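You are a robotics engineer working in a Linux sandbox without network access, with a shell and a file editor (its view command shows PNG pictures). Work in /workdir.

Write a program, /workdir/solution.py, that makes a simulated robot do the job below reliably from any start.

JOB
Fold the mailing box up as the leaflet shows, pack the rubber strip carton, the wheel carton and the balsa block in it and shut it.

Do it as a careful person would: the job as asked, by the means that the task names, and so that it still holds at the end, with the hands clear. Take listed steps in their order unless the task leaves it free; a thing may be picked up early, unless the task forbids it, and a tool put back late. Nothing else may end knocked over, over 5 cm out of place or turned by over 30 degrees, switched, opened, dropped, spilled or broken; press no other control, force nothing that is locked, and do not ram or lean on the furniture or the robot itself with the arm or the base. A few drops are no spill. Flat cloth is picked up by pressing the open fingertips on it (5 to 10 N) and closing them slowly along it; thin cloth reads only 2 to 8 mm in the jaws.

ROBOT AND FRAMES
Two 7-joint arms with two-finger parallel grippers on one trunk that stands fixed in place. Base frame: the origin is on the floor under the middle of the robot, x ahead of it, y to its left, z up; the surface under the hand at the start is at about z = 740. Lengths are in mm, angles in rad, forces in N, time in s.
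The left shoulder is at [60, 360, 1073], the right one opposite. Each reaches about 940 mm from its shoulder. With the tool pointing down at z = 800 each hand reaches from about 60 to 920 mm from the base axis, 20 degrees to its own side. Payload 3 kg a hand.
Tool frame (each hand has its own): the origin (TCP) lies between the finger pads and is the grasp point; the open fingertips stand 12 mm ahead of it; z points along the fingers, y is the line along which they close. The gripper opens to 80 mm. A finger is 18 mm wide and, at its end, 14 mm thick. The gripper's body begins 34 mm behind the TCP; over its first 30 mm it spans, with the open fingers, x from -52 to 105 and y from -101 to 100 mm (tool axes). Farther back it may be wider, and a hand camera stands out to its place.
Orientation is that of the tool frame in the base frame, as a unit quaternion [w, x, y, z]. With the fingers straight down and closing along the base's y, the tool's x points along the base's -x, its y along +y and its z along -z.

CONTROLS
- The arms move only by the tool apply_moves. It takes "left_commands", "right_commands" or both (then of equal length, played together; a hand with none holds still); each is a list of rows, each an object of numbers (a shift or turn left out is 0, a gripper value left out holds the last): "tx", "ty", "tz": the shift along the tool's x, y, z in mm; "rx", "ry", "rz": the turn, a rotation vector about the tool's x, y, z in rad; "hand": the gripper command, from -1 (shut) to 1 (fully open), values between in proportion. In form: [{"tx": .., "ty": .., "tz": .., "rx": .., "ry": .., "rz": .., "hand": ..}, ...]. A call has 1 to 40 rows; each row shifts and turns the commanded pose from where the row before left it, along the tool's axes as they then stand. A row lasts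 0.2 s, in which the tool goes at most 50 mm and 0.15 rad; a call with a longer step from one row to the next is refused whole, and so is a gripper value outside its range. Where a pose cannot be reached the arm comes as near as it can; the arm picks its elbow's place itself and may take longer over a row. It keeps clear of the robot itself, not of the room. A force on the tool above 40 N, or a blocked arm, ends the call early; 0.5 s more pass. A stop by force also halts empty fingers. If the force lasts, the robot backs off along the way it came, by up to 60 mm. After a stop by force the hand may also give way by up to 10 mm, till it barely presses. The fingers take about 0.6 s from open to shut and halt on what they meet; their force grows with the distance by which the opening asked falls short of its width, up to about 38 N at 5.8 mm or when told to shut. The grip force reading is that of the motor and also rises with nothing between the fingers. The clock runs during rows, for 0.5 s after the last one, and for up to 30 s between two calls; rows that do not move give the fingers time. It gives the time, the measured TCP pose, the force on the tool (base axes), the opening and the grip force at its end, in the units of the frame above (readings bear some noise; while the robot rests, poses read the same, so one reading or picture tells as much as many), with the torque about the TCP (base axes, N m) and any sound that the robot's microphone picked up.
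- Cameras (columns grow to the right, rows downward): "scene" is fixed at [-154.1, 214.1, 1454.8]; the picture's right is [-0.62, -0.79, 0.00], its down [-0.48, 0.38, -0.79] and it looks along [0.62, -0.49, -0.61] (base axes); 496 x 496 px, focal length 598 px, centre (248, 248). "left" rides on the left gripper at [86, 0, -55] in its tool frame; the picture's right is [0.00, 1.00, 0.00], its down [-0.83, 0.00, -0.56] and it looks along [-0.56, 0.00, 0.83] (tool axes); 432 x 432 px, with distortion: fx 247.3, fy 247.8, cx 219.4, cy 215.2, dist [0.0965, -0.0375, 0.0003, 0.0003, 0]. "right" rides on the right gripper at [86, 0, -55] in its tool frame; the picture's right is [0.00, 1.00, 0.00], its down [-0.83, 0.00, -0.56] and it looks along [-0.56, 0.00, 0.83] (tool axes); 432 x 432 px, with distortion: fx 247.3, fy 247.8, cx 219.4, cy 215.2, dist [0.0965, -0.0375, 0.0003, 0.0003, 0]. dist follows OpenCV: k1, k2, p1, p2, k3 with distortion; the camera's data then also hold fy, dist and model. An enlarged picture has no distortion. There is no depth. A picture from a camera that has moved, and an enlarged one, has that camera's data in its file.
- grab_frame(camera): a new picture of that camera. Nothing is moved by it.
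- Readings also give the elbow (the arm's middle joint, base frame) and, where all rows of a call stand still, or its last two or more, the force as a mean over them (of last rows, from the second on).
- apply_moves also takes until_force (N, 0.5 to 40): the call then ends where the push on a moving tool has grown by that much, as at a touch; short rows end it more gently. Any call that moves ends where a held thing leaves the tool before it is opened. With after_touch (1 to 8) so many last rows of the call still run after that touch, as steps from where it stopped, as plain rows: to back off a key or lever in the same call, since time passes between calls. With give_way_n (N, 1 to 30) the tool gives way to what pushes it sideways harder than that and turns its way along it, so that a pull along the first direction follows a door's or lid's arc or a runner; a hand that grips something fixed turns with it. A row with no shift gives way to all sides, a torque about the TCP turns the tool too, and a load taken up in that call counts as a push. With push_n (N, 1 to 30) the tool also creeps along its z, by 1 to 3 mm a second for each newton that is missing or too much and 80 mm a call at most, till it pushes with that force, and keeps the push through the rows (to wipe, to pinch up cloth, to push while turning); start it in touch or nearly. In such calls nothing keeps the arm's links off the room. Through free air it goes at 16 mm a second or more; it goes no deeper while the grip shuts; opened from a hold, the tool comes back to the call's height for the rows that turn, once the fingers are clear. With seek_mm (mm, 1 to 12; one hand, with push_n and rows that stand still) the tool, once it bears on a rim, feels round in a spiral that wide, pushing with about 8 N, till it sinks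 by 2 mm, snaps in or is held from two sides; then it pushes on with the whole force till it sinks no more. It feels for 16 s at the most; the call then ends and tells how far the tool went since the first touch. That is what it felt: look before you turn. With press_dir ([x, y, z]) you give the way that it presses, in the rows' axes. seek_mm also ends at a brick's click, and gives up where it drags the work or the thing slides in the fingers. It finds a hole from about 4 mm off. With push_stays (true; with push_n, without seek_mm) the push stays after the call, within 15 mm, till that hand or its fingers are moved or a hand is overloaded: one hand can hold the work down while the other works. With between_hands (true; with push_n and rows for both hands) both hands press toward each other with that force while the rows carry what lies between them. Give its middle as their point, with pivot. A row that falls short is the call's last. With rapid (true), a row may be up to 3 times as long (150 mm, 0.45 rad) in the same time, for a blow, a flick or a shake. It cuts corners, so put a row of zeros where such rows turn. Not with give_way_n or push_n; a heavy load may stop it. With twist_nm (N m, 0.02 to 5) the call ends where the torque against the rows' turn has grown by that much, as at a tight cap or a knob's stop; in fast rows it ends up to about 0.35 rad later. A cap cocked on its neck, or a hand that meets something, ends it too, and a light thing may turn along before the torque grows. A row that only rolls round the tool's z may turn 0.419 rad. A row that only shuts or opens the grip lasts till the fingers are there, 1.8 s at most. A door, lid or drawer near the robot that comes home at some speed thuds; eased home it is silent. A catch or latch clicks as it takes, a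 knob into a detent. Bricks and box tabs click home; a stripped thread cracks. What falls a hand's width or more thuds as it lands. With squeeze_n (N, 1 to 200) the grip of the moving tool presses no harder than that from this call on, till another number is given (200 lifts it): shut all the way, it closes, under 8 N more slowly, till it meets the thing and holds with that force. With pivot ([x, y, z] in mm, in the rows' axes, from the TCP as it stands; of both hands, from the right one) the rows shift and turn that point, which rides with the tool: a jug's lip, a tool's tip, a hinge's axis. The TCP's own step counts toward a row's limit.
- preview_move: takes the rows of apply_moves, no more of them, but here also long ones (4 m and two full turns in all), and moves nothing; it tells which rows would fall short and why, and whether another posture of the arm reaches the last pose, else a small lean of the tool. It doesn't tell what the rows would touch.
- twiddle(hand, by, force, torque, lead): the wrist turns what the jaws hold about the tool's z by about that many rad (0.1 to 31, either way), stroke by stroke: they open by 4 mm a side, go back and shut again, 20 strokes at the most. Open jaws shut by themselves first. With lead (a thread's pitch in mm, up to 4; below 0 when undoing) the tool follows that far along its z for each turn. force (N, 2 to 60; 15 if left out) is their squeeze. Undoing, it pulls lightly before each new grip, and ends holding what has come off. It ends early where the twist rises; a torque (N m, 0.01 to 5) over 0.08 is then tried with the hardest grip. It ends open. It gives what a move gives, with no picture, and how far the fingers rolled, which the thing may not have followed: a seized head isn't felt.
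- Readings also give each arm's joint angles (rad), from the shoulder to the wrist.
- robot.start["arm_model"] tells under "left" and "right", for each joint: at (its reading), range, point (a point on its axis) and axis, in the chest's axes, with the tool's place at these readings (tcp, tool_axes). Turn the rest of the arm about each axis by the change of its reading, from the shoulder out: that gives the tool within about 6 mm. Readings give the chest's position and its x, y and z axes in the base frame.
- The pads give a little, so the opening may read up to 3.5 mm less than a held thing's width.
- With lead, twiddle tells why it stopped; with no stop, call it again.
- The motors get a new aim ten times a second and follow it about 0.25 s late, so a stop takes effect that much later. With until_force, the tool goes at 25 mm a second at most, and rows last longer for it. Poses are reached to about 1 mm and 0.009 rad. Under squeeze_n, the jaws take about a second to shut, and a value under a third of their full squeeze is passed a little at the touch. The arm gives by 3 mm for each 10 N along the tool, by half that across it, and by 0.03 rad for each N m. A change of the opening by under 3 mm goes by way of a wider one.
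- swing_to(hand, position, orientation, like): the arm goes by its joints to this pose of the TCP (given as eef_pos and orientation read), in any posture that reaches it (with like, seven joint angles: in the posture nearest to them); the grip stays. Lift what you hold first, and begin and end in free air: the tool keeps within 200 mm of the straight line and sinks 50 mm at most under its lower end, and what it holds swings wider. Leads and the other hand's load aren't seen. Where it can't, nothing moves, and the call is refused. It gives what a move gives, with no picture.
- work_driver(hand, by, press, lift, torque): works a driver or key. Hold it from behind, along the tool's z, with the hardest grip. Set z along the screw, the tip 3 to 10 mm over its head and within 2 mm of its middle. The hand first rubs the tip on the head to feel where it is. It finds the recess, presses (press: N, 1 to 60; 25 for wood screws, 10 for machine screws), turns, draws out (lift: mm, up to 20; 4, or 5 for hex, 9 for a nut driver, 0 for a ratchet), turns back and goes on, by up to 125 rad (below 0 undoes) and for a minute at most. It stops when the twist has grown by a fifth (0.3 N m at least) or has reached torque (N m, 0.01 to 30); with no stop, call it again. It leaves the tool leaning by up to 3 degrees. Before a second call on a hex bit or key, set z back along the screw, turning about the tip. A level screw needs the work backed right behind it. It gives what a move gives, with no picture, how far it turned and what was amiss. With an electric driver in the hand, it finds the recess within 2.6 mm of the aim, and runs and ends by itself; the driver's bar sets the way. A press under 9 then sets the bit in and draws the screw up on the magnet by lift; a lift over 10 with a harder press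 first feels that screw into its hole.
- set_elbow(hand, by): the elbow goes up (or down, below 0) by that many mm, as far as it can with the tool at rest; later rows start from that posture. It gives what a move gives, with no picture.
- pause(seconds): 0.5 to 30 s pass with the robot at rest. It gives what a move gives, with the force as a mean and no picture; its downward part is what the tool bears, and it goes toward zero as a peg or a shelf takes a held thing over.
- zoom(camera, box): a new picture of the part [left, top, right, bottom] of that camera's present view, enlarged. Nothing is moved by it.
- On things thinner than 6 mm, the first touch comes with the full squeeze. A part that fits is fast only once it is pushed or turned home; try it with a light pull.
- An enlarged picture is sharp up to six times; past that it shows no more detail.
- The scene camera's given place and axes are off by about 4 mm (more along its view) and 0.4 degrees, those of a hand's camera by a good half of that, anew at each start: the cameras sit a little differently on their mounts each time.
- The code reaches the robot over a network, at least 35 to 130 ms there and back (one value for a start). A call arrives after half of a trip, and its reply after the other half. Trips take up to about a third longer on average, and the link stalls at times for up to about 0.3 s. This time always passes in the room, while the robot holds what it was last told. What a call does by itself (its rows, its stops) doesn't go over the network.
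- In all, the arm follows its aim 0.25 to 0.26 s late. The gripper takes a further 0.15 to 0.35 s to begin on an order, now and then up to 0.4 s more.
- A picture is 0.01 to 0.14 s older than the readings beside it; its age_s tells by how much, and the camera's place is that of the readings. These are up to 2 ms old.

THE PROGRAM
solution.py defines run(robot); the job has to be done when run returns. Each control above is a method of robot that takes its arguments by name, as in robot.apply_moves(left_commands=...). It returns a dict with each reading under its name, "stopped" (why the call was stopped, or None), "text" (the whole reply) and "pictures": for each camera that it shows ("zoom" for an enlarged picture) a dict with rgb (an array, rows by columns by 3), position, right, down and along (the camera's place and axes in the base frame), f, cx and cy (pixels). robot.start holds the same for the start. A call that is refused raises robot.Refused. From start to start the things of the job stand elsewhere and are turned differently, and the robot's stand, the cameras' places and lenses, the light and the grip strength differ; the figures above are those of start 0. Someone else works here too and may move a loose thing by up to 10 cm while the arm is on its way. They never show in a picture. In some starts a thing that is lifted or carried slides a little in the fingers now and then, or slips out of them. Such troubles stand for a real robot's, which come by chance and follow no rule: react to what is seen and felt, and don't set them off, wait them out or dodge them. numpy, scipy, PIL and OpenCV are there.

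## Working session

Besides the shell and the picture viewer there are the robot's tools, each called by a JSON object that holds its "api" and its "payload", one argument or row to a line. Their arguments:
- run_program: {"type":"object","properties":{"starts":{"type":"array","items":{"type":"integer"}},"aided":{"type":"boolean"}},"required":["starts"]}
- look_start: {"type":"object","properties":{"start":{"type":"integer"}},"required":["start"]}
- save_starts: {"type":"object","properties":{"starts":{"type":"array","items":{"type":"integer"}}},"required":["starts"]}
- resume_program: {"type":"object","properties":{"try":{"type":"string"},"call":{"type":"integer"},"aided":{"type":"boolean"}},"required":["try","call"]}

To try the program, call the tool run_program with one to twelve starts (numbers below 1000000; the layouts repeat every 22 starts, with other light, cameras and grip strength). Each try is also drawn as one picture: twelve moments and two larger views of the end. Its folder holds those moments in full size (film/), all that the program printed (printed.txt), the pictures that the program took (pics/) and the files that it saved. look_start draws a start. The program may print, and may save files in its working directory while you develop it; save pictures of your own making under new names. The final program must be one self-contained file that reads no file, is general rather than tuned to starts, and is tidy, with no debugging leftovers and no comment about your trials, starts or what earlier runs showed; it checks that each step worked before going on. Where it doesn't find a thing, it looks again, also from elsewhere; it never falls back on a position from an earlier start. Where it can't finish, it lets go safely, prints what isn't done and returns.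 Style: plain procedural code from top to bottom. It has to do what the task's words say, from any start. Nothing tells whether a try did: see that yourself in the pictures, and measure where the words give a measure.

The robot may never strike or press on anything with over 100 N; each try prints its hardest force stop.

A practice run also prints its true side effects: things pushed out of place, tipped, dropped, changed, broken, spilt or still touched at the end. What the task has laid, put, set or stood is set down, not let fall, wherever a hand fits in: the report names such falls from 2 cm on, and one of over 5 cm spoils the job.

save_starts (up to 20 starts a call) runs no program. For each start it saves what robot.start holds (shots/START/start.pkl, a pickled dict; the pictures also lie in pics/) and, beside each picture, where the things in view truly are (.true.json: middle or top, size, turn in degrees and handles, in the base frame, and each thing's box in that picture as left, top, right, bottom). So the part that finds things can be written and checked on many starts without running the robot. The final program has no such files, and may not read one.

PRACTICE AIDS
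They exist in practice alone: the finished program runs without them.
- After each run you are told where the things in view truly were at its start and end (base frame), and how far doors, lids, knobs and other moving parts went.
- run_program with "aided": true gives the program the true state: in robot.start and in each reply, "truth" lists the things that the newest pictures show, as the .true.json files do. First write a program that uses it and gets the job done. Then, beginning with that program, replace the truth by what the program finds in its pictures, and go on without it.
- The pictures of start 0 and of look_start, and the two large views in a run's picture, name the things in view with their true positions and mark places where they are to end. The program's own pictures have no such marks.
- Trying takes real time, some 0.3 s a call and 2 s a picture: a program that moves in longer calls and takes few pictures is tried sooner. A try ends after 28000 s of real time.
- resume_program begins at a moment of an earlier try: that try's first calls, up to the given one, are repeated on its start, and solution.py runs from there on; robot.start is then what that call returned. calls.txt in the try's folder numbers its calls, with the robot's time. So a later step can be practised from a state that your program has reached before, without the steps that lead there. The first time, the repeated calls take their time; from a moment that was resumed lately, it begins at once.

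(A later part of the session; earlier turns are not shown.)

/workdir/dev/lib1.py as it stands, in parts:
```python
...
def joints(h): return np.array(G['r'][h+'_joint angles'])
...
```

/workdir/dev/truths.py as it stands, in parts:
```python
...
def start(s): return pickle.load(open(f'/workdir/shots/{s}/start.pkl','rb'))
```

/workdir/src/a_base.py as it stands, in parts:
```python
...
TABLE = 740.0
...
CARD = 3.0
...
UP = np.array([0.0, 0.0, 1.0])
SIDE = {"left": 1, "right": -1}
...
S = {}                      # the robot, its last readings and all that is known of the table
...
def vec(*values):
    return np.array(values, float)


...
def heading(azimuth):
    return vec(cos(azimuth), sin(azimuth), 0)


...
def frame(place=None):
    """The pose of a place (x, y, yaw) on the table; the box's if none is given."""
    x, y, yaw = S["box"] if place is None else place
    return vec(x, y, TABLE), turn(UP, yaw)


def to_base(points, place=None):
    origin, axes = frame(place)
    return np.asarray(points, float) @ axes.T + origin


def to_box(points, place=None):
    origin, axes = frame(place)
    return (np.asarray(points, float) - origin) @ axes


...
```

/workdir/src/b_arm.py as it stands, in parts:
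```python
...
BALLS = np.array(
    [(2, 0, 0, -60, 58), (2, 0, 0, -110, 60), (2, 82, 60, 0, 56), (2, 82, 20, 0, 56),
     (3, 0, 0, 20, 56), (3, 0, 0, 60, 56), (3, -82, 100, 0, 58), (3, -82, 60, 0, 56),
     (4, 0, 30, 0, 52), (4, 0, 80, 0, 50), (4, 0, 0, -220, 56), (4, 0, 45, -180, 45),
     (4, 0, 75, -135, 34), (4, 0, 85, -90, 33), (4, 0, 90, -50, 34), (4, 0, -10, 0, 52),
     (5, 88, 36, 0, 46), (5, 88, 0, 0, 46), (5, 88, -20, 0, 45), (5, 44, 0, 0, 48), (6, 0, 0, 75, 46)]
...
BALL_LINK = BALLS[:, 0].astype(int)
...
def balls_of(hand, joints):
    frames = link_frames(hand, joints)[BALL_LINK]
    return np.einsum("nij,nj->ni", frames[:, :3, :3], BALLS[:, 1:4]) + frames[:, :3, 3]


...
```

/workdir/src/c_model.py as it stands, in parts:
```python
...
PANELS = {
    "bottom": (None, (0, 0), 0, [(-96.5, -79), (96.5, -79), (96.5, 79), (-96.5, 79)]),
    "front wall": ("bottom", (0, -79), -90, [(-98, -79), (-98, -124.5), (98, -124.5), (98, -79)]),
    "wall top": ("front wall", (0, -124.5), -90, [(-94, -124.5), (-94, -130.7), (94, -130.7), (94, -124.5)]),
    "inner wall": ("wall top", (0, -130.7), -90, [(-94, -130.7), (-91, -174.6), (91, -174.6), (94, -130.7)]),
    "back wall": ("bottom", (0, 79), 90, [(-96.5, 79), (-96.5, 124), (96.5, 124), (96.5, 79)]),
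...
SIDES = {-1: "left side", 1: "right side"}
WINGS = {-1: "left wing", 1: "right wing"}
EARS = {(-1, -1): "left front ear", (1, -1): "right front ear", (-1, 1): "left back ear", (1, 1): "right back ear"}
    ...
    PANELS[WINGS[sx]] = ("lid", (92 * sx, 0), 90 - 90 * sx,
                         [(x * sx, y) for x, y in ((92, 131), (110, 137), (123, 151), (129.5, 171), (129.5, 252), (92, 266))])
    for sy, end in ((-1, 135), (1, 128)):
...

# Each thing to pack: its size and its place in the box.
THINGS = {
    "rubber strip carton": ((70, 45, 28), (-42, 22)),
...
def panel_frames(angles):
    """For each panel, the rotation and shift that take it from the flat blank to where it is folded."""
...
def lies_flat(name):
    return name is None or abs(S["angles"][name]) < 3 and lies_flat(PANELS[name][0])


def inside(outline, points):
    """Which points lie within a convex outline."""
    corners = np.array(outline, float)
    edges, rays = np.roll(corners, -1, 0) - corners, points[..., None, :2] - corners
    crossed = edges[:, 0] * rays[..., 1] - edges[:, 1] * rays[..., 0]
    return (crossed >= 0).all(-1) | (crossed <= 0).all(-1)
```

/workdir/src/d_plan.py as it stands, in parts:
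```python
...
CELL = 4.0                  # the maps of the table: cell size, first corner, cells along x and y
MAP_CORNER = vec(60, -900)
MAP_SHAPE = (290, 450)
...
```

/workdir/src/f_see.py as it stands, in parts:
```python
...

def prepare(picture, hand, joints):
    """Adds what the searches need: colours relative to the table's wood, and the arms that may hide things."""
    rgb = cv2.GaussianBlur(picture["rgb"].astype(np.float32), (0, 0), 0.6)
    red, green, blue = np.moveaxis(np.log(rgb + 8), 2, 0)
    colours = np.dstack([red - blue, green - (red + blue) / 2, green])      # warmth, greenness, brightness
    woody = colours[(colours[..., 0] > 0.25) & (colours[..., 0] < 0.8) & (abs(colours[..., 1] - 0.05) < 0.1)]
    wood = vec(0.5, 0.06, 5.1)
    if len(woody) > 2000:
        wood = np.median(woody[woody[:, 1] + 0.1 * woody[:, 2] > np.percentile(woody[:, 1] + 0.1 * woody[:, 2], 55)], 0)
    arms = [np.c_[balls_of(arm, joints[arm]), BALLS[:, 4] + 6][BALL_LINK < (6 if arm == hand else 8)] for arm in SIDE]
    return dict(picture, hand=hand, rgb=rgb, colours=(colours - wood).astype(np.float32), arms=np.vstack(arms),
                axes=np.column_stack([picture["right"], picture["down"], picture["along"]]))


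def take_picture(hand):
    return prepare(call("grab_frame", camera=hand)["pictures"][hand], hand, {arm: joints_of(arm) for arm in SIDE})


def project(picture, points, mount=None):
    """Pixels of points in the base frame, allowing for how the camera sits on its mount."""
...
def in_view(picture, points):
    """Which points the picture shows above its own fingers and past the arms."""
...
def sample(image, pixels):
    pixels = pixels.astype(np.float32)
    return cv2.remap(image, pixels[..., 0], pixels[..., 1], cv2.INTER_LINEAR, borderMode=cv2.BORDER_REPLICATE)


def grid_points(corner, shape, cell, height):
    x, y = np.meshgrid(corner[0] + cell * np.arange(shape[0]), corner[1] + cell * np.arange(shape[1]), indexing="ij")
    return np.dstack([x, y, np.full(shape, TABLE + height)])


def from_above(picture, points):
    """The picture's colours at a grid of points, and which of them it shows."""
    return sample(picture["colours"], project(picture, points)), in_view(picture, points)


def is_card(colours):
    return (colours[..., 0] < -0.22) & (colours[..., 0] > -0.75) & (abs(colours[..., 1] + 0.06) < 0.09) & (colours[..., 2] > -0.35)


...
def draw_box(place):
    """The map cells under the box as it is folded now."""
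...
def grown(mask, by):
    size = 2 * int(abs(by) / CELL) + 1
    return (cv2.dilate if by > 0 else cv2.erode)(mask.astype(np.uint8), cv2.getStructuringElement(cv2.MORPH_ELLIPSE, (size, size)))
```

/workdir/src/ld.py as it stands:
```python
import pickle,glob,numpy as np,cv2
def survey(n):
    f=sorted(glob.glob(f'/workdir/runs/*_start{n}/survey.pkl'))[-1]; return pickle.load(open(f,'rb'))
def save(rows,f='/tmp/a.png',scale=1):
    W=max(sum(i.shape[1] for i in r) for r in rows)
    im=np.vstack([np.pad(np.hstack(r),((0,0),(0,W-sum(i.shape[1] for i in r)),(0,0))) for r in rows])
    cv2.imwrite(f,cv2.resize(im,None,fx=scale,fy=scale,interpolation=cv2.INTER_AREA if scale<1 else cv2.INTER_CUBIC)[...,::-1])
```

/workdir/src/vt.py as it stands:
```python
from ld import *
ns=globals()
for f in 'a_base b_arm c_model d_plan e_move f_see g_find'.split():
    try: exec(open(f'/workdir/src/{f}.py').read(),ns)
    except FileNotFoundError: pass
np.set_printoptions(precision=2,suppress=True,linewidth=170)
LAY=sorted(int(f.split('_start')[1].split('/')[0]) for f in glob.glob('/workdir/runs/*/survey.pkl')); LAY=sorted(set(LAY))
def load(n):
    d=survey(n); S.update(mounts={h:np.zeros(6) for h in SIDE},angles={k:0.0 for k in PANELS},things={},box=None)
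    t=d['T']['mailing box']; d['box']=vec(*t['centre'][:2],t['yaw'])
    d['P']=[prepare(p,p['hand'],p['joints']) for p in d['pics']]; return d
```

View /tmp/a.png

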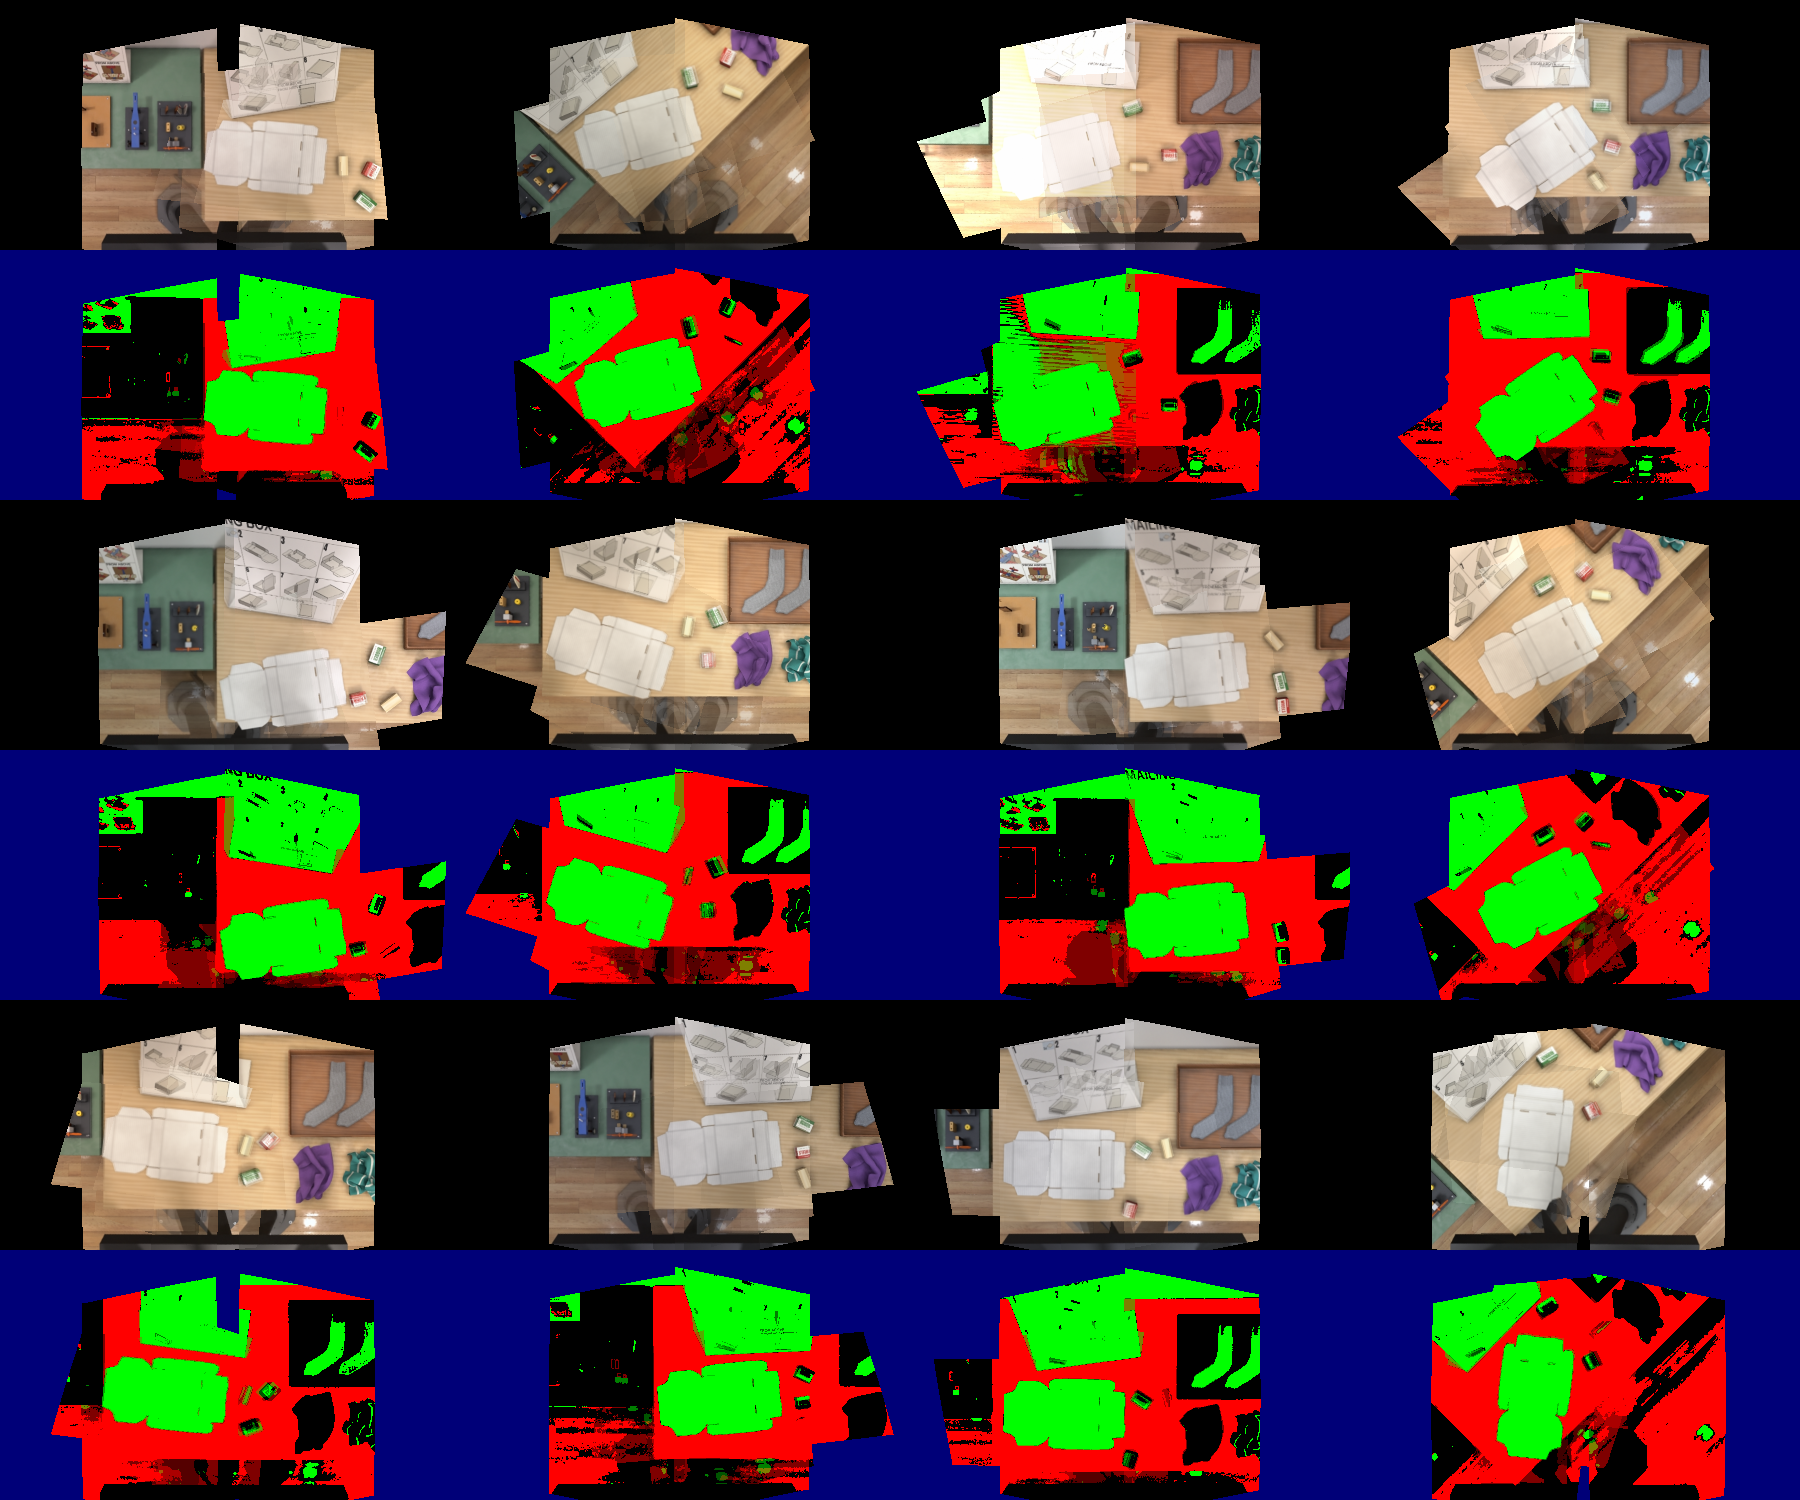

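```bash
cat > /tmp/t4.py <<'E'
import sys; sys.path.insert(0,'/workdir/src')
exec(open('/workdir/src/vt.py').read())
from truths_ import *
E
cat > /tmp/t4.py <<'E'
import sys; sys.path.insert(0,'/workdir/src')
exec(open('/workdir/src/vt.py').read())
for n in LAY:
    d=load(n); S['box']=d['box']; o=[]
    for p in d['P']:
        P=to_base([[0,0,3],[0,200,3],[0,-120,3]]); ok=in_view(p,P); v=sample(p['rgb'],project(p,P)[None])[0][ok]
        o.append('%s%3d/%3d'%(p['hand'][0],v[:,2].mean() if len(v) else 0,p['rgb'].mean()))
    print(n,' '.join(o))
d=load(2); import pickle; s=pickle.load(open('/workdir/shots/2/start.pkl','rb'))
save([[s['pictures']['left']['rgb']]+[p['rgb'] for p in d['pics'] if p['hand']=='left']],scale=0.9)
E
python /tmp/t4.py
```

```text
0 l  0/123 r193/153 l184/142 l169/123 r195/153 r217/170
1 l175/115 r199/127 l182/146 l180/124 r192/138 r192/136
2 l254/209 r  0/132 l254/215 l254/220 r205/157 r203/152
3 l214/157 r209/136 l218/170 l236/165 r231/170 r212/146
4 l  0/119 r227/157 l187/137 l192/120 r226/151 r216/166
5 l184/146 r  0/152 l200/159 l198/140 r206/156 r213/149
6 l  0/140 r190/136 l210/144 l216/144 r202/150 r187/142
7 l194/155 r195/128 l161/136 l182/134 r223/168 r214/159
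8 l180/128 r  0/140 l182/140 l201/139 r222/158 r220/151
9 l185/137 r  0/146 l190/156 l212/154 r212/163 r222/171
10 l  0/113 r204/147 l181/121 l175/116 r184/142 r168/124
11 l193/143 r  0/138 l200/146 l196/144 r206/162 r222/153
17 l205/142 r  0/136 l222/172 l243/165 r187/137 r195/170
```

View /tmp/a.png

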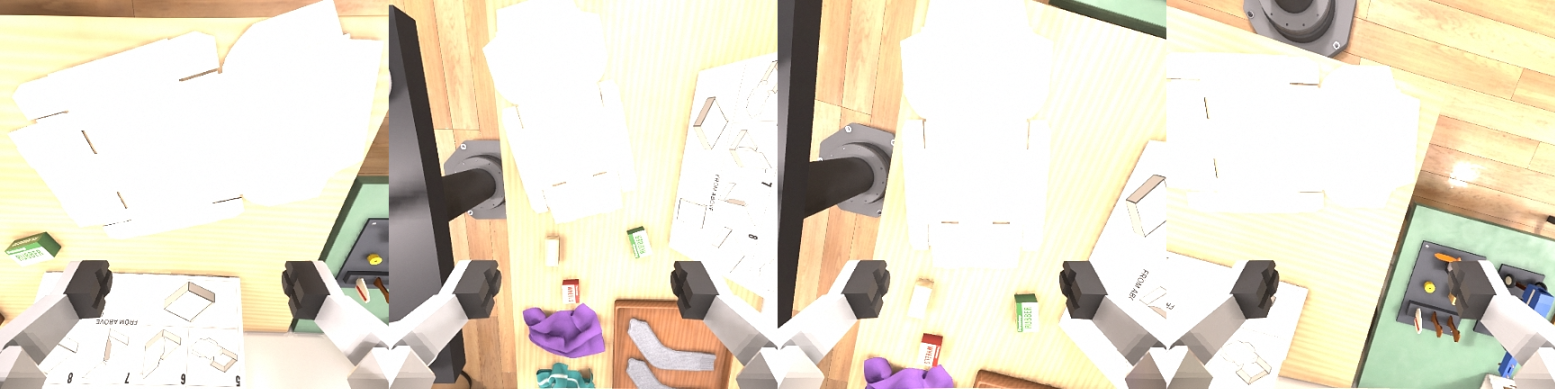

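{"api": "save_starts", "payload": {
  "starts": [22,23,24,25,26,27,28,29,30,31,32,33,34,35,36,37,38,39,40,41]
}}

```text
shots/22: start.pkl, pics/000_scene.true.json, pics/000_right.true.json, pics/000_left.true.json
shots/23: start.pkl, pics/000_scene.true.json, pics/000_right.true.json, pics/000_left.true.json
shots/24: start.pkl, pics/000_scene.true.json, pics/000_right.true.json, pics/000_left.true.json
shots/25: start.pkl, pics/000_scene.true.json, pics/000_right.true.json, pics/000_left.true.json
shots/26: start.pkl, pics/000_scene.true.json, pics/000_right.true.json, pics/000_left.true.json
shots/27: start.pkl, pics/000_scene.true.json, pics/000_right.true.json, pics/000_left.true.json
shots/28: start.pkl, pics/000_scene.true.json, pics/000_right.true.json, pics/000_left.true.json
shots/29: start.pkl, pics/000_scene.true.json, pics/000_right.true.json, pics/000_left.true.json
shots/30: start.pkl, pics/000_scene.true.json, pics/000_right.true.json, pics/000_left.true.json
shots/31: start.pkl, pics/000_scene.true.json, pics/000_right.true.json, pics/000_left.true.json
shots/32: start.pkl, pics/000_scene.true.json, pics/000_right.true.json, pics/000_left.true.json
shots/33: start.pkl, pics/000_scene.true.json, pics/000_right.true.json, pics/000_left.true.json
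shots/34: start.pkl, pics/000_scene.true.json, pics/000_right.true.json, pics/000_left.true.json
shots/35: start.pkl, pics/000_scene.true.json, pics/000_right.true.json, pics/000_left.true.json
shots/36: start.pkl, pics/000_scene.true.json, pics/000_right.true.json, pics/000_left.true.json
shots/37: start.pkl, pics/000_scene.true.json, pics/000_right.true.json, pics/000_left.true.json
shots/38: start.pkl, pics/000_scene.true.json, pics/000_right.true.json, pics/000_left.true.json
shots/39: start.pkl, pics/000_scene.true.json, pics/000_right.true.json, pics/000_left.true.json
shots/40: start.pkl, pics/000_scene.true.json, pics/000_right.true.json, pics/000_left.true.json
shots/41: start.pkl, pics/000_scene.true.json, pics/000_right.true.json, pics/000_left.true.json
```

{"api": "save_starts", "payload": {
  "starts": [42,43,44,45,46,47,48,49,50,51,52,53,54,55,56,57,58,59,60,61]
}}

```text
shots/42: start.pkl, pics/000_scene.true.json, pics/000_right.true.json, pics/000_left.true.json
shots/43: start.pkl, pics/000_scene.true.json, pics/000_right.true.json, pics/000_left.true.json
shots/44: start.pkl, pics/000_scene.true.json, pics/000_right.true.json, pics/000_left.true.json
shots/45: start.pkl, pics/000_scene.true.json, pics/000_right.true.json, pics/000_left.true.json
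shots/46: start.pkl, pics/000_scene.true.json, pics/000_right.true.json, pics/000_left.true.json
shots/47: start.pkl, pics/000_scene.true.json, pics/000_right.true.json, pics/000_left.true.json
shots/48: start.pkl, pics/000_scene.true.json, pics/000_right.true.json, pics/000_left.true.json
shots/49: start.pkl, pics/000_scene.true.json, pics/000_right.true.json, pics/000_left.true.json
shots/50: start.pkl, pics/000_scene.true.json, pics/000_right.true.json, pics/000_left.true.json
shots/51: start.pkl, pics/000_scene.true.json, pics/000_right.true.json, pics/000_left.true.json
shots/52: start.pkl, pics/000_scene.true.json, pics/000_right.true.json, pics/000_left.true.json
shots/53: start.pkl, pics/000_scene.true.json, pics/000_right.true.json, pics/000_left.true.json
shots/54: start.pkl, pics/000_scene.true.json, pics/000_right.true.json, pics/000_left.true.json
shots/55: start.pkl, pics/000_scene.true.json, pics/000_right.true.json, pics/000_left.true.json
shots/56: start.pkl, pics/000_scene.true.json, pics/000_right.true.json, pics/000_left.true.json
shots/57: start.pkl, pics/000_scene.true.json, pics/000_right.true.json, pics/000_left.true.json
shots/58: start.pkl, pics/000_scene.true.json, pics/000_right.true.json, pics/000_left.true.json
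shots/59: start.pkl, pics/000_scene.true.json, pics/000_right.true.json, pics/000_left.true.json
shots/60: start.pkl, pics/000_scene.true.json, pics/000_right.true.json, pics/000_left.true.json
shots/61: start.pkl, pics/000_scene.true.json, pics/000_right.true.json, pics/000_left.true.json
```

```bash
cat > /tmp/t5.py <<'E'
import sys; sys.path.insert(0,'/workdir/src'); sys.path.insert(0,'/workdir/dev')
from ld import *; from truths import *
L=[]
for n in range(62):
    s=start(n)
    for c in ('left','right'):
        im=s['pictures'][c]['rgb']; f=im[:260].astype(float); g=cv2.cvtColor(im,cv2.COLOR_RGB2GRAY).astype(np.float32)
        noise=np.median(abs(g-cv2.GaussianBlur(g,(0,0),1))); sharp=np.percentile(abs(cv2.Laplacian(cv2.GaussianBlur(g,(0,0),0.7),-1)),99.5)/g.mean()
        L.append((n,c,f.mean(),np.log(f[...,0].mean()/f[...,2].mean()),noise,sharp,im))
rows=[]
for k,name in ((2,'mean'),(3,'warm'),(4,'noise'),(5,'sharp')):
    o=sorted(L,key=lambda x:x[k]); print(name,[(x[0],x[1][0],round(float(x[k]),2)) for x in o[:5]+o[len(o)//2:len(o)//2+1]+o[-8:]])
    rows.append([x[6][:300] for x in o[:3]+o[-3:]])
save(rows,scale=0.62)
E
python /tmp/t5.py
```

```text
mean [(23, 'r', 112.94), (37, 'r', 117.3), (43, 'r', 121.68), (60, 'r', 121.97), (1, 'r', 122.04), (42, 'r', 157.71), (61, 'l', 197.65), (32, 'r', 198.3), (27, 'l', 199.08), (5, 'l', 201.87), (57, 'l', 202.82), (58, 'l', 205.07), (3, 'l', 211.82), (2, 'l', 238.81)]
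warm [(55, 'l', 0.06), (11, 'l', 0.07), (2, 'l', 0.07), (10, 'l', 0.08), (24, 'l', 0.09), (34, 'r', 0.27), (15, 'r', 0.46), (61, 'r', 0.47), (51, 'r', 0.47), (37, 'r', 0.48), (16, 'r', 0.48), (13, 'r', 0.49), (1, 'r', 0.51), (35, 'r', 0.55)]
noise [(2, 'l', 0.54), (40, 'l', 0.65), (53, 'r', 0.68), (57, 'r', 0.7), (46, 'r', 0.7), (40, 'r', 0.85), (27, 'l', 1.02), (61, 'l', 1.03), (17, 'l', 1.03), (15, 'r', 1.04), (0, 'r', 1.04), (38, 'r', 1.07), (14, 'r', 1.11), (29, 'r', 1.17)]
sharp [(57, 'l', 0.13), (40, 'r', 0.14), (5, 'l', 0.14), (18, 'l', 0.14), (38, 'l', 0.14), (17, 'r', 0.24), (38, 'r', 0.35), (60, 'r', 0.36), (0, 'r', 0.38), (31, 'r', 0.38), (10, 'r', 0.38), (8, 'r', 0.4), (55, 'r', 0.41), (56, 'l', 0.44)]
```

View /tmp/a.png

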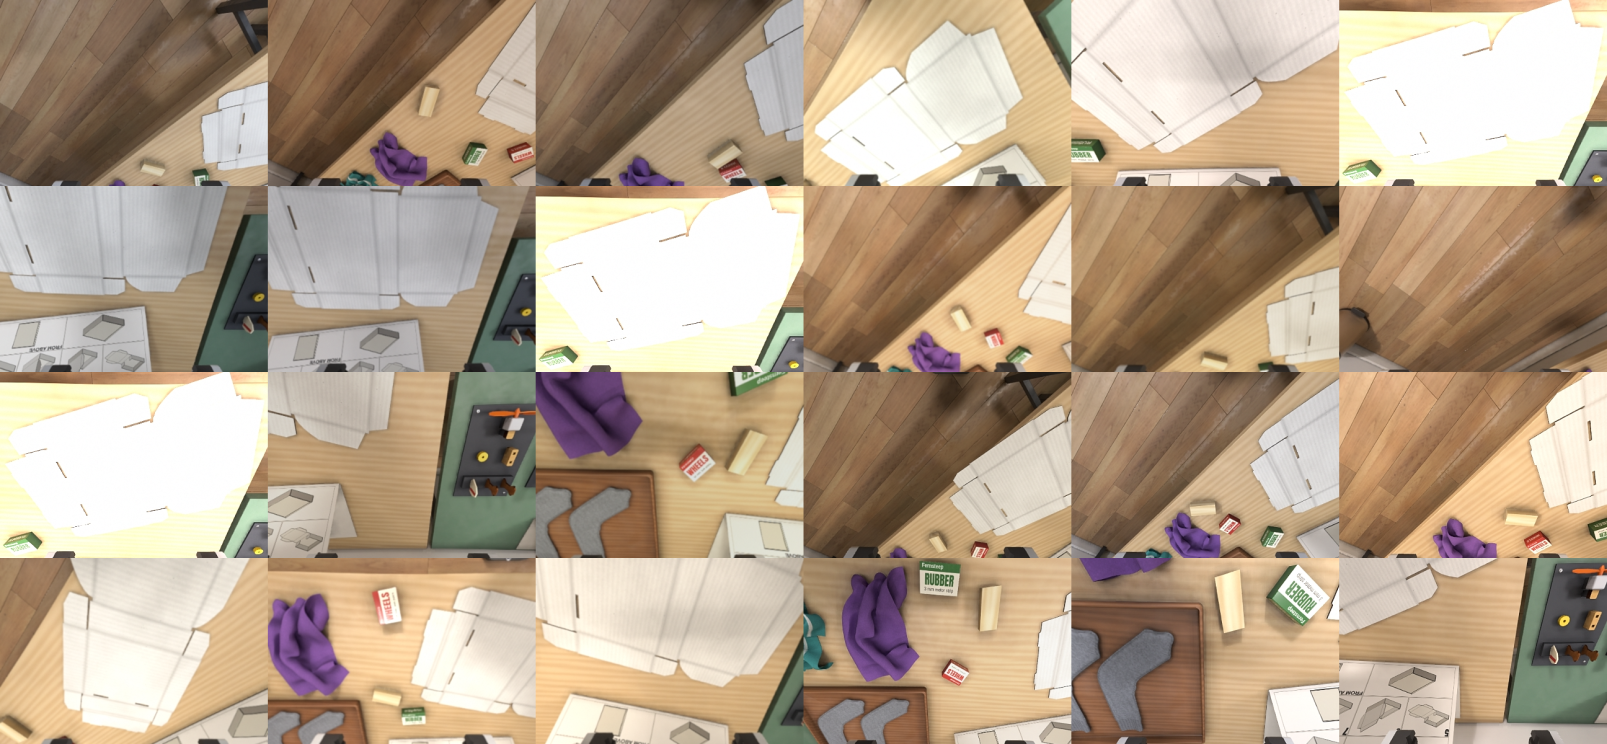

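```bash
cd /workdir/src; python - <<'E'
s=open('f_see.py').read()
a=s.index('def prepare'); b=s.index('def take_picture')
s=s[:a]+'''def prepare(picture, hand, joints):
    """Adds what the searches need: colours relative to the table's wood, and the arms that may hide things."""
    rgb = cv2.GaussianBlur(picture["rgb"].astype(np.float32), (0, 0), 0.6)
    red, green, blue = np.moveaxis(np.log(rgb + 8), 2, 0)
    if (rgb[..., 1] > 250).mean() > 0.4:        # over-exposed: only blue still tells wood from card
        green = np.where((rgb[..., 1] > 248) & (rgb[..., 2] < 246), blue + 0.3, green)
    red = np.where(rgb[..., 0] > 248, np.maximum(red, green + 0.62 * (green - blue)), red)
    colours = np.dstack([red - blue, green - (red + blue) / 2, green])      # warmth, greenness, brightness
    woody = colours[(colours[..., 0] > 0.25) & (colours[..., 0] < 0.8) & (abs(colours[..., 1] - 0.05) < 0.1)]
    wood = vec(0.5, 0.06, 5.1)
    if len(woody) > 2000:
        paleness = woody[:, 1] + 0.1 * woody[:, 2]      # the floor is darker and redder than the table
        wood = np.median(woody[paleness > np.percentile(paleness, 55)], 0)
    arms = [np.c_[balls_of(arm, joints[arm]), BALLS[:, 4] + 6][BALL_LINK < (6 if arm == hand else 8)] for arm in SIDE]
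    return dict(picture, hand=hand, rgb=rgb, colours=(colours - wood).astype(np.float32), arms=np.vstack(arms),
                axes=np.column_stack([picture["right"], picture["down"], picture["along"]]))


'''+s[b:]
open('f_see.py','w').write(s)
E
cat > g_find.py <<'E'

# ---------------------------------------------------------------- finding the box

def search_box(pictures):
    """The place at which the box's outline best matches the card seen from above."""
    points = grid_points(MAP_CORNER, MAP_SHAPE, CELL, CARD)
    votes, views = np.zeros(MAP_SHAPE), np.zeros(MAP_SHAPE)
    for picture in pictures:
        colours, shown = from_above(picture, points)
        votes += shown * (2.0 * is_card(colours) - 1)
        views += shown
    card = (votes / np.maximum(views, 1)).astype(np.float32)
    middle, best = MAP_CORNER + 100 * CELL, (-np.inf, None)
    for yaw in range(-180, 180, 4):
        drawn = draw_box((*middle, yaw))[:201, :201]
        ring = grown(drawn, 24) - grown(drawn, 4)
        match = cv2.filter2D(card, -1, (drawn / drawn.sum() - ring / ring.sum()).astype(np.float32), borderType=cv2.BORDER_CONSTANT)
        if match.max() > best[0]:
            best = match.max(), vec(*(MAP_CORNER + CELL * vec(*np.unravel_index(match.argmax(), MAP_SHAPE))), yaw)
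    return best[1]


def along_edge(start, end, spacing=7.0):
    count = int(np.linalg.norm(end - start) / spacing)
    return start + (np.arange(count)[:, None] + 1) / (count + 1) * (end - start)


def top_edge(name, angles):
    """Points along the cut edge that is uppermost when a panel stands, and the direction of that edge."""
    start, end = (vec(*corner, CARD / 2) for corner in PANELS[name][3][TOP_EDGE[name]:][:2])
    rotation, shift = panel_frames(angles)[name]
    return along_edge(start, end, np.linalg.norm(end - start) / 14) @ rotation.T + shift, rotation @ (end - start)


def box_edges():
    """Points on the box's sharp edges, each with the edge's direction and the way out of the card.

    A flat panel shows as a bright rim against the table. A standing one shows its cut edge as a dark line,
    which has no way out.
    """
    rows = []
    flat = [name for name in PANELS if lies_flat(name)]
    for name in flat:
        corners = np.c_[PANELS[name][3], np.full(len(PANELS[name][3]), CARD)]
        for start, end in zip(corners, np.roll(corners, -1, 0)):
            out = np.cross(end - start, UP) / np.linalg.norm(end - start)
            out *= np.sign(out @ (start - corners.mean(0)))
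            for point in along_edge(start, end):
                beside = [other for other in PANELS if inside(PANELS[other][3], point + 5 * out)]
                if not beside or all(other in EARS.values() and other not in flat and PANELS[other][0] != name for other in beside):
                    rows.append([point, end - start, out])
    for name in TOP_EDGE:
        if 60 < S["angles"][name] < 120:
            points, direction = top_edge(name, S["angles"])
            rows += [[point, direction, np.zeros(3)] for point in points]
    if S["angles"]["inner wall"] > 60:
        rows += [[point, heading(0), heading(-90)] for point in along_edge(vec(-85, -80.5, 47.5), vec(85, -80.5, 47.5), 5)]
    return np.array(rows)


def unhidden(picture, points):
    """Which points of the box's frame no standing panel or arm hides."""
    shown = in_view(picture, to_base(points))
    for name, (rotation, shift) in panel_frames(S["angles"]).items():
        if not lies_flat(name):
            eye, flat = (to_box(picture["position"]) - shift) @ rotation - CARD / 2 * UP, (points - shift) @ rotation - CARD / 2 * UP
            share = eye[2] / (eye[2] - flat[:, 2] + 1e-9)
            shown &= ~((share > 0) & (share < 0.97) & inside(PANELS[name][3], eye + share[:, None] * (flat - eye)))
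    return shown


def across_edge(picture, points, directions):
    """The pixels of edge points and the picture's direction across the edge at each."""
    pixels = project(picture, points)
    along = project(picture, points + directions / np.linalg.norm(directions, axis=-1, keepdims=True)) - pixels
    return pixels, along[:, ::-1] * [1, -1] / (np.linalg.norm(along, axis=1, keepdims=True) + 1e-9)


def dark_line(picture, pixels, across, offsets):
    """How much darker than both its neighbours the picture is at offsets across an edge."""
    spread = max(2.5, 0.02 * picture["f"] * 180 / (picture["position"][2] - TABLE))
    left, middle, right = (sample(picture["colours"][..., 2], pixels[:, None] + (offsets + aside)[:, None] * across[:, None])
                           for aside in (-spread, 0, spread))
    return 0.7 * np.minimum(left, right) + 0.3 * np.maximum(left, right) - middle


def match_edges(picture, edges, reach):
    """Looks across each edge for where it truly is. Gives the points found, their pixels and directions across."""
    edges = edges[unhidden(picture, edges[:, 0]) & unhidden(picture, edges[:, 0] + 5 * edges[:, 2])]
    if len(edges) == 0:
        return np.zeros((0, 3)), np.zeros((0, 2)), np.zeros((0, 2)), 0
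    points = to_base(edges[:, 0])
    pixels, across = across_edge(picture, points, edges[:, 1] @ frame()[1].T)
    outward = ((project(picture, to_base(edges[:, 0] + edges[:, 2])) - pixels) * across).sum(1)
    across *= np.where(outward < 0, -1, 1)[:, None]
    offsets = np.arange(-reach, reach + 0.1, 0.25)
    within, beyond = (sample(picture["rgb"][..., 2], pixels[:, None] + (offsets + aside)[:, None] * across[:, None]) for aside in (-1, 1))
    rim = (within - beyond) / (within.max(1, keepdims=True) + 10)
    strength = np.where(edges[:, 2].any(1)[:, None], rim, dark_line(picture, pixels, across, offsets) / 2)
    found = strength.max(1) > 0.04
    best = offsets[(strength * (1 - 0.3 * (offsets / reach) ** 2)).argmax(1)]
    return edges[found, 0], (pixels + best[:, None] * across)[found], across[found], len(edges)


def fit_box(pictures, calibrate=False):
    """Fits the box's place to the edges in pictures, and with calibrate the cameras' mounts too.

    Tells whether enough of the edges were found where they should be.
    """
    edges, before = box_edges(), S["box"].copy()
    slack = np.tile([2.5, 2.5, 2.5, 0.25, 0.25, 0.25], 2)

    def misses(values):
        mounts = dict(zip(SIDE, values[3:].reshape(2, 6))) if calibrate else S["mounts"]
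        return np.concatenate([((project(picture, to_base(points, values[:3]), mounts[picture["hand"]]) - pixels) * across).sum(1)
                               for picture, (points, pixels, across, _) in zip(pictures, matches)])

    def weighted(values):
        return np.r_[misses(values) * weights, (values[:3] - before) / [10, 10, 4], values[3:] / slack[:len(values) - 3] * 2]

    values = np.r_[S["box"], S["mounts"]["left"], S["mounts"]["right"]] if calibrate else S["box"].copy()
    for reach in (12, 8, 5, 3, 2):
        matches = [match_edges(picture, edges, reach) for picture in pictures]
        for _ in range(2):
            weights = 1 / np.sqrt(1 + (misses(values) / (0.35 * reach)) ** 2)
            values = least_squares(weighted, values, method="lm").x
        S["box"] = values[:3]
        if calibrate:
            S["mounts"] = dict(zip(SIDE, values[3:].reshape(2, 6)))
    close = (abs(misses(values)) < 1.3).sum()
    S["fit"] = close, sum(match[3] for match in matches)
    if close >= max(20, 0.5 * sum(match[3] for match in matches)):
        return True
    S["box"] = before
    return False


def standing_angle(picture, name):
    """The angle at which a panel's cut edge shows best, or 0 if the panel does not stand."""
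    angles, scores = np.arange(45, 125, 1.0), []
    for angle in angles:
        points, direction = top_edge(name, dict(S["angles"], **{name: angle}))
        pixels, across = across_edge(picture, to_base(points), frame()[1] @ direction)
        darkness = dark_line(picture, pixels, across, np.zeros(1))[:, 0][in_view(picture, to_base(points))]
        scores.append(np.clip(darkness, -0.1, 0.6).mean() if len(darkness) >= 5 else -0.1)
    scores = np.convolve(scores, [0.25, 0.5, 0.25], "same")
    S["score"] = scores.max()
    return angles[scores.argmax()] if scores.max() > 0.1 else 0.0

E
python - <<'E'
s=open('/workdir/src/c_model.py').read()
s=s.replace("\n# Each thing to pack","""# For the panels that come to stand with a cut edge uppermost: at which corner of the outline that edge begins.
TOP_EDGE = {"flap": 1, **dict.fromkeys(SIDES.values(), 1), **dict.fromkeys(WINGS.values(), 3), **dict.fromkeys(EARS.values(), 3)}

# Each thing to pack""")
open('/workdir/src/c_model.py','w').write(s)
E
cat > /tmp/t6.py <<'E'
import sys,time; sys.path.insert(0,'/workdir/src')
exec(open('/workdir/src/vt.py').read())
R={}
for n in LAY:
    d=load(n); t=time.time(); S['box']=search_box(d['P'][:2]); c=S['box']-d['box']; t1=time.time()-t
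    ok=fit_box(d['P'][:2]); e1=S['box']-d['box']
    ok2=fit_box(d['P'],True); print(n,c,ok,e1,ok2,S['box']-d['box'],S['fit'],S['mounts']['left'],round(t1,1),round(time.time()-t,1))
    for p in d['P'][2:]:
        pts,pix,ac,_=match_edges(p,box_edges(),3); r=((pix-project(p,to_base(pts)))*ac).sum(1)*np.linalg.norm(to_base(pts)-p['position'],axis=1)/p['f']
        for q,x in zip(pts,r): R.setdefault((round(abs(q[0])),round(q[1])),[]).append(x)
print(' '.join(f'{k[0]},{k[1]}:{np.median(v):.1f}' for k,v in sorted(R.items(),key=lambda kv:(kv[0][1],kv[0][0]))))
E
python /tmp/t6.py
```

```text
0 [1. 0. 1.] True [2.71 2.09 0.22] True [-0.19  0.57 -0.02] (np.int64(817), 848) [-0.24  0.35 -3.07  0.05 -0.17 -0.07] 0.8 1.6
1 [-1. -7.  1.] True [-0.7  -3.16  0.82] True [ 0.22 -0.25  0.46] (np.int64(770), 787) [ 1.42  0.45 -3.91  0.21 -0.02  0.24] 0.8 1.6
2 [ 0. -2.  1.] True [-0.06 -0.49 -0.6 ] True [-0.07 -0.24 -0.42] (np.int64(688), 719) [-0.07  0.96 -1.26  0.06  0.05 -0.13] 0.8 1.6
3 [1. 2. 2.] True [-0.83  2.48  0.72] True [-0.2   0.44  0.45] (np.int64(761), 790) [ 0.34  1.68 -1.16 -0.08  0.08  0.12] 0.8 1.6
4 [-3. -1. -1.] True [ 1.07 -2.46  0.01] True [-1.07  0.36 -0.37] (np.int64(757), 779) [ 0.52  0.53  0.84  0.12 -0.03  0.28] 0.8 1.5
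5 [2. 0. 1.] True [-0.53  1.99  0.08] True [-1.15  0.52  0.18] (np.int64(711), 730) [-0.89  2.57 -2.97 -0.01  0.04 -0.07] 0.8 1.6
6 [5. 2. 2.] True [ 2.72 -0.11  0.  ] True [-0.51 -0.2  -0.18] (np.int64(788), 799) [ 0.52  0.41 -4.21  0.12  0.04  0.3 ] 0.8 1.6
7 [1. 0. 1.] True [ 1.83 -2.21  0.38] True [-0.39 -0.01  0.24] (np.int64(777), 784) [-1.7   1.18 -4.32  0.19 -0.07  0.23] 0.8 1.6
8 [ 2. -3.  1.] True [-0.23 -1.26 -0.52] True [ 0.78 -0.37 -0.4 ] (np.int64(721), 733) [ 0.28  1.06 -3.6   0.09  0.07 -0.04] 0.8 1.6
9 [5. 6. 2.] True [1.38 4.96 0.12] True [-1.05  0.26  0.09] (np.int64(799), 825) [-2.    3.01  1.12 -0.13 -0.06  0.01] 0.8 1.6
10 [-1. -1. -2.] True [ 1.69 -0.56 -0.39] True [ 0.8   0.61 -0.36] (np.int64(757), 792) [ 0.    0.68 -2.5   0.05  0.02  0.16] 0.8 1.5
11 [-1. -7.  1.] True [-0.69 -2.57 -0.04] True [-0.13  0.4  -0.14] (np.int64(764), 771) [ 0.83  1.15 -5.23  0.1   0.05  0.06] 0.8 1.6
17 [ 1. 12.  0.] True [ 0.61  3.83 -0.37] True [-0.01  0.32 -0.5 ] (np.int64(826), 860) [-0.2   1.89 -2.77 -0.16 -0.07  0.14] 0.8 1.6
3,-175:-0.4 10,-175:-0.4 17,-175:-0.4 24,-175:-0.5 30,-175:-0.5 37,-175:1.4 44,-175:2.7 51,-175:2.7 57,-175:2.7 64,-175:2.8 71,-175:0.5 78,-175:-0.5 84,-175:-0.5 91,-168:0.0 92,-162:0.0 92,-156:0.0 93,-150:0.0 93,-143:0.0 94,-137:0.0 106,-135:-0.5 112,-135:-0.5 118,-135:-0.5 124,-135:-0.5 132,-130:-0.5 100,-128:-0.5 135,-125:-0.5 138,-120:-0.5 140,-108:-0.5 140,-102:-0.5 140,-95:-0.5 140,-89:-0.5 140,-82:-0.5 142,-69:0.0 142,-62:0.2 142,-55:0.0 142,-48:0.0 142,-41:0.0 142,-34:0.2 142,-27:0.5 142,-21:0.0 142,-14:0.5 142,-7:0.0 142,0:0.2 142,7:0.0 142,14:0.0 142,21:0.0 142,27:0.0 142,34:0.0 142,41:0.0 142,48:0.0 142,55:0.0 142,62:0.0 142,69:0.0 140,82:-0.5 140,89:0.0 140,95:0.0 140,102:-0.5 138,113:0.0 135,118:0.0 132,123:0.0 106,128:0.5 112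,128:0.0 118,128:0.0 124,128:0.0 92,131:0.5 98,133:0.9 104,135:0.0 114,142:-2.5 119,146:-3.2 125,156:-2.8 126,161:-2.3 128,166:-1.4 130,178:-0.2 130,184:0.0 130,191:-0.5 130,198:-0.2 130,205:-0.5 130,212:-0.5 130,218:-0.5 130,225:-0.5 130,232:0.0 130,238:-0.5 130,245:0.0 123,254:-0.5 117,257:0.0 111,259:0.0 104,261:0.0 98,264:0.5 92,265:1.4 86,278:0.0 84,285:-0.5 82,291:-0.5 80,297:-0.5 78,304:-0.5 0,310:0.0 7,310:-0.5 14,310:-0.5 21,310:-0.5 28,310:-0.2 35,310:-0.5 41,310:-0.5 48,310:-0.5 55,310:-0.5 62,310:-0.9 69,310:-0.5
```

```bash
cd /workdir/src; python - <<'E'
s=open('c_model.py').read()
s=s.replace("((92, 131), (110, 137), (123, 151), (129.5, 171), (129.5, 252), (92, 266))","((92, 130.5), (106, 136.5), (118, 149), (129, 171), (129, 251.5), (92, 266))")
open('c_model.py','w').write(s)
E
cat > /tmp/t7.py <<'E'
import sys,time; sys.path.insert(0,'/workdir/src')
exec(open('/workdir/src/vt.py').read())
R={}; M=[]; D=[]
for n in LAY:
    d=load(n); S['box']=d['box'].copy(); fit_box(d['P'],True); M+=list(S['mounts'].values()); D.append((d,dict(S['mounts']),S['box']))
M=np.array(M); m=M.mean(0); print(m,M.std(0))
for d,mo,b in D:
    S['mounts']={h:mo[h]-m*[0,0,1,0,0,0] for h in mo}; S['box']=b; fit_box(d['P'])
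    for p in d['P'][2:]:
        pts,pix,ac,_=match_edges(p,box_edges(),3); r=((pix-project(p,to_base(pts)))*ac).sum(1)*np.linalg.norm(to_base(pts)-p['position'],axis=1)/p['f']
        for q,x in zip(pts,r): R.setdefault((round(abs(q[0])),round(q[1])),[]).append(x)
print(' '.join(f'{k[0]},{k[1]}:{np.mean(v):.1f}' for k,v in sorted(R.items(),key=lambda kv:(kv[0][1],kv[0][0]))[::2]))
E
python /tmp/t7.py
```

```text
[ 0.27  0.8  -1.93 -0.    0.02  0.06] [1.06 0.98 2.62 0.11 0.07 0.14]
3,-175:-1.3 17,-175:-1.3 30,-175:-1.4 44,-175:1.8 57,-175:1.8 71,-175:-0.8 84,-175:-1.4 92,-162:-0.5 93,-150:-0.4 94,-137:-0.6 112,-135:-1.5 124,-135:-1.6 100,-128:-0.1 138,-120:-1.5 140,-102:-0.9 140,-89:-1.1 142,-69:-0.5 142,-55:-0.5 142,-41:-0.5 142,-27:-0.5 142,-14:-0.5 142,0:-0.5 142,14:-0.6 142,27:-0.6 142,41:-0.6 142,55:-0.6 142,69:-0.7 140,89:-1.0 140,102:-1.0 135,118:-0.8 106,128:0.2 118,128:0.1 92,131:-0.1 101,134:0.6 114,145:-0.6 124,160:-0.8 129,178:-0.4 129,191:-0.6 129,205:-0.6 129,218:-0.5 129,231:-0.4 129,245:-0.5 117,256:-0.6 104,261:-0.5 92,265:0.9 84,285:-1.1 80,297:-1.2 0,310:-0.7 14,310:-0.8 28,310:-0.7 41,310:-0.8 55,310:-1.0 69,310:-1.1
```

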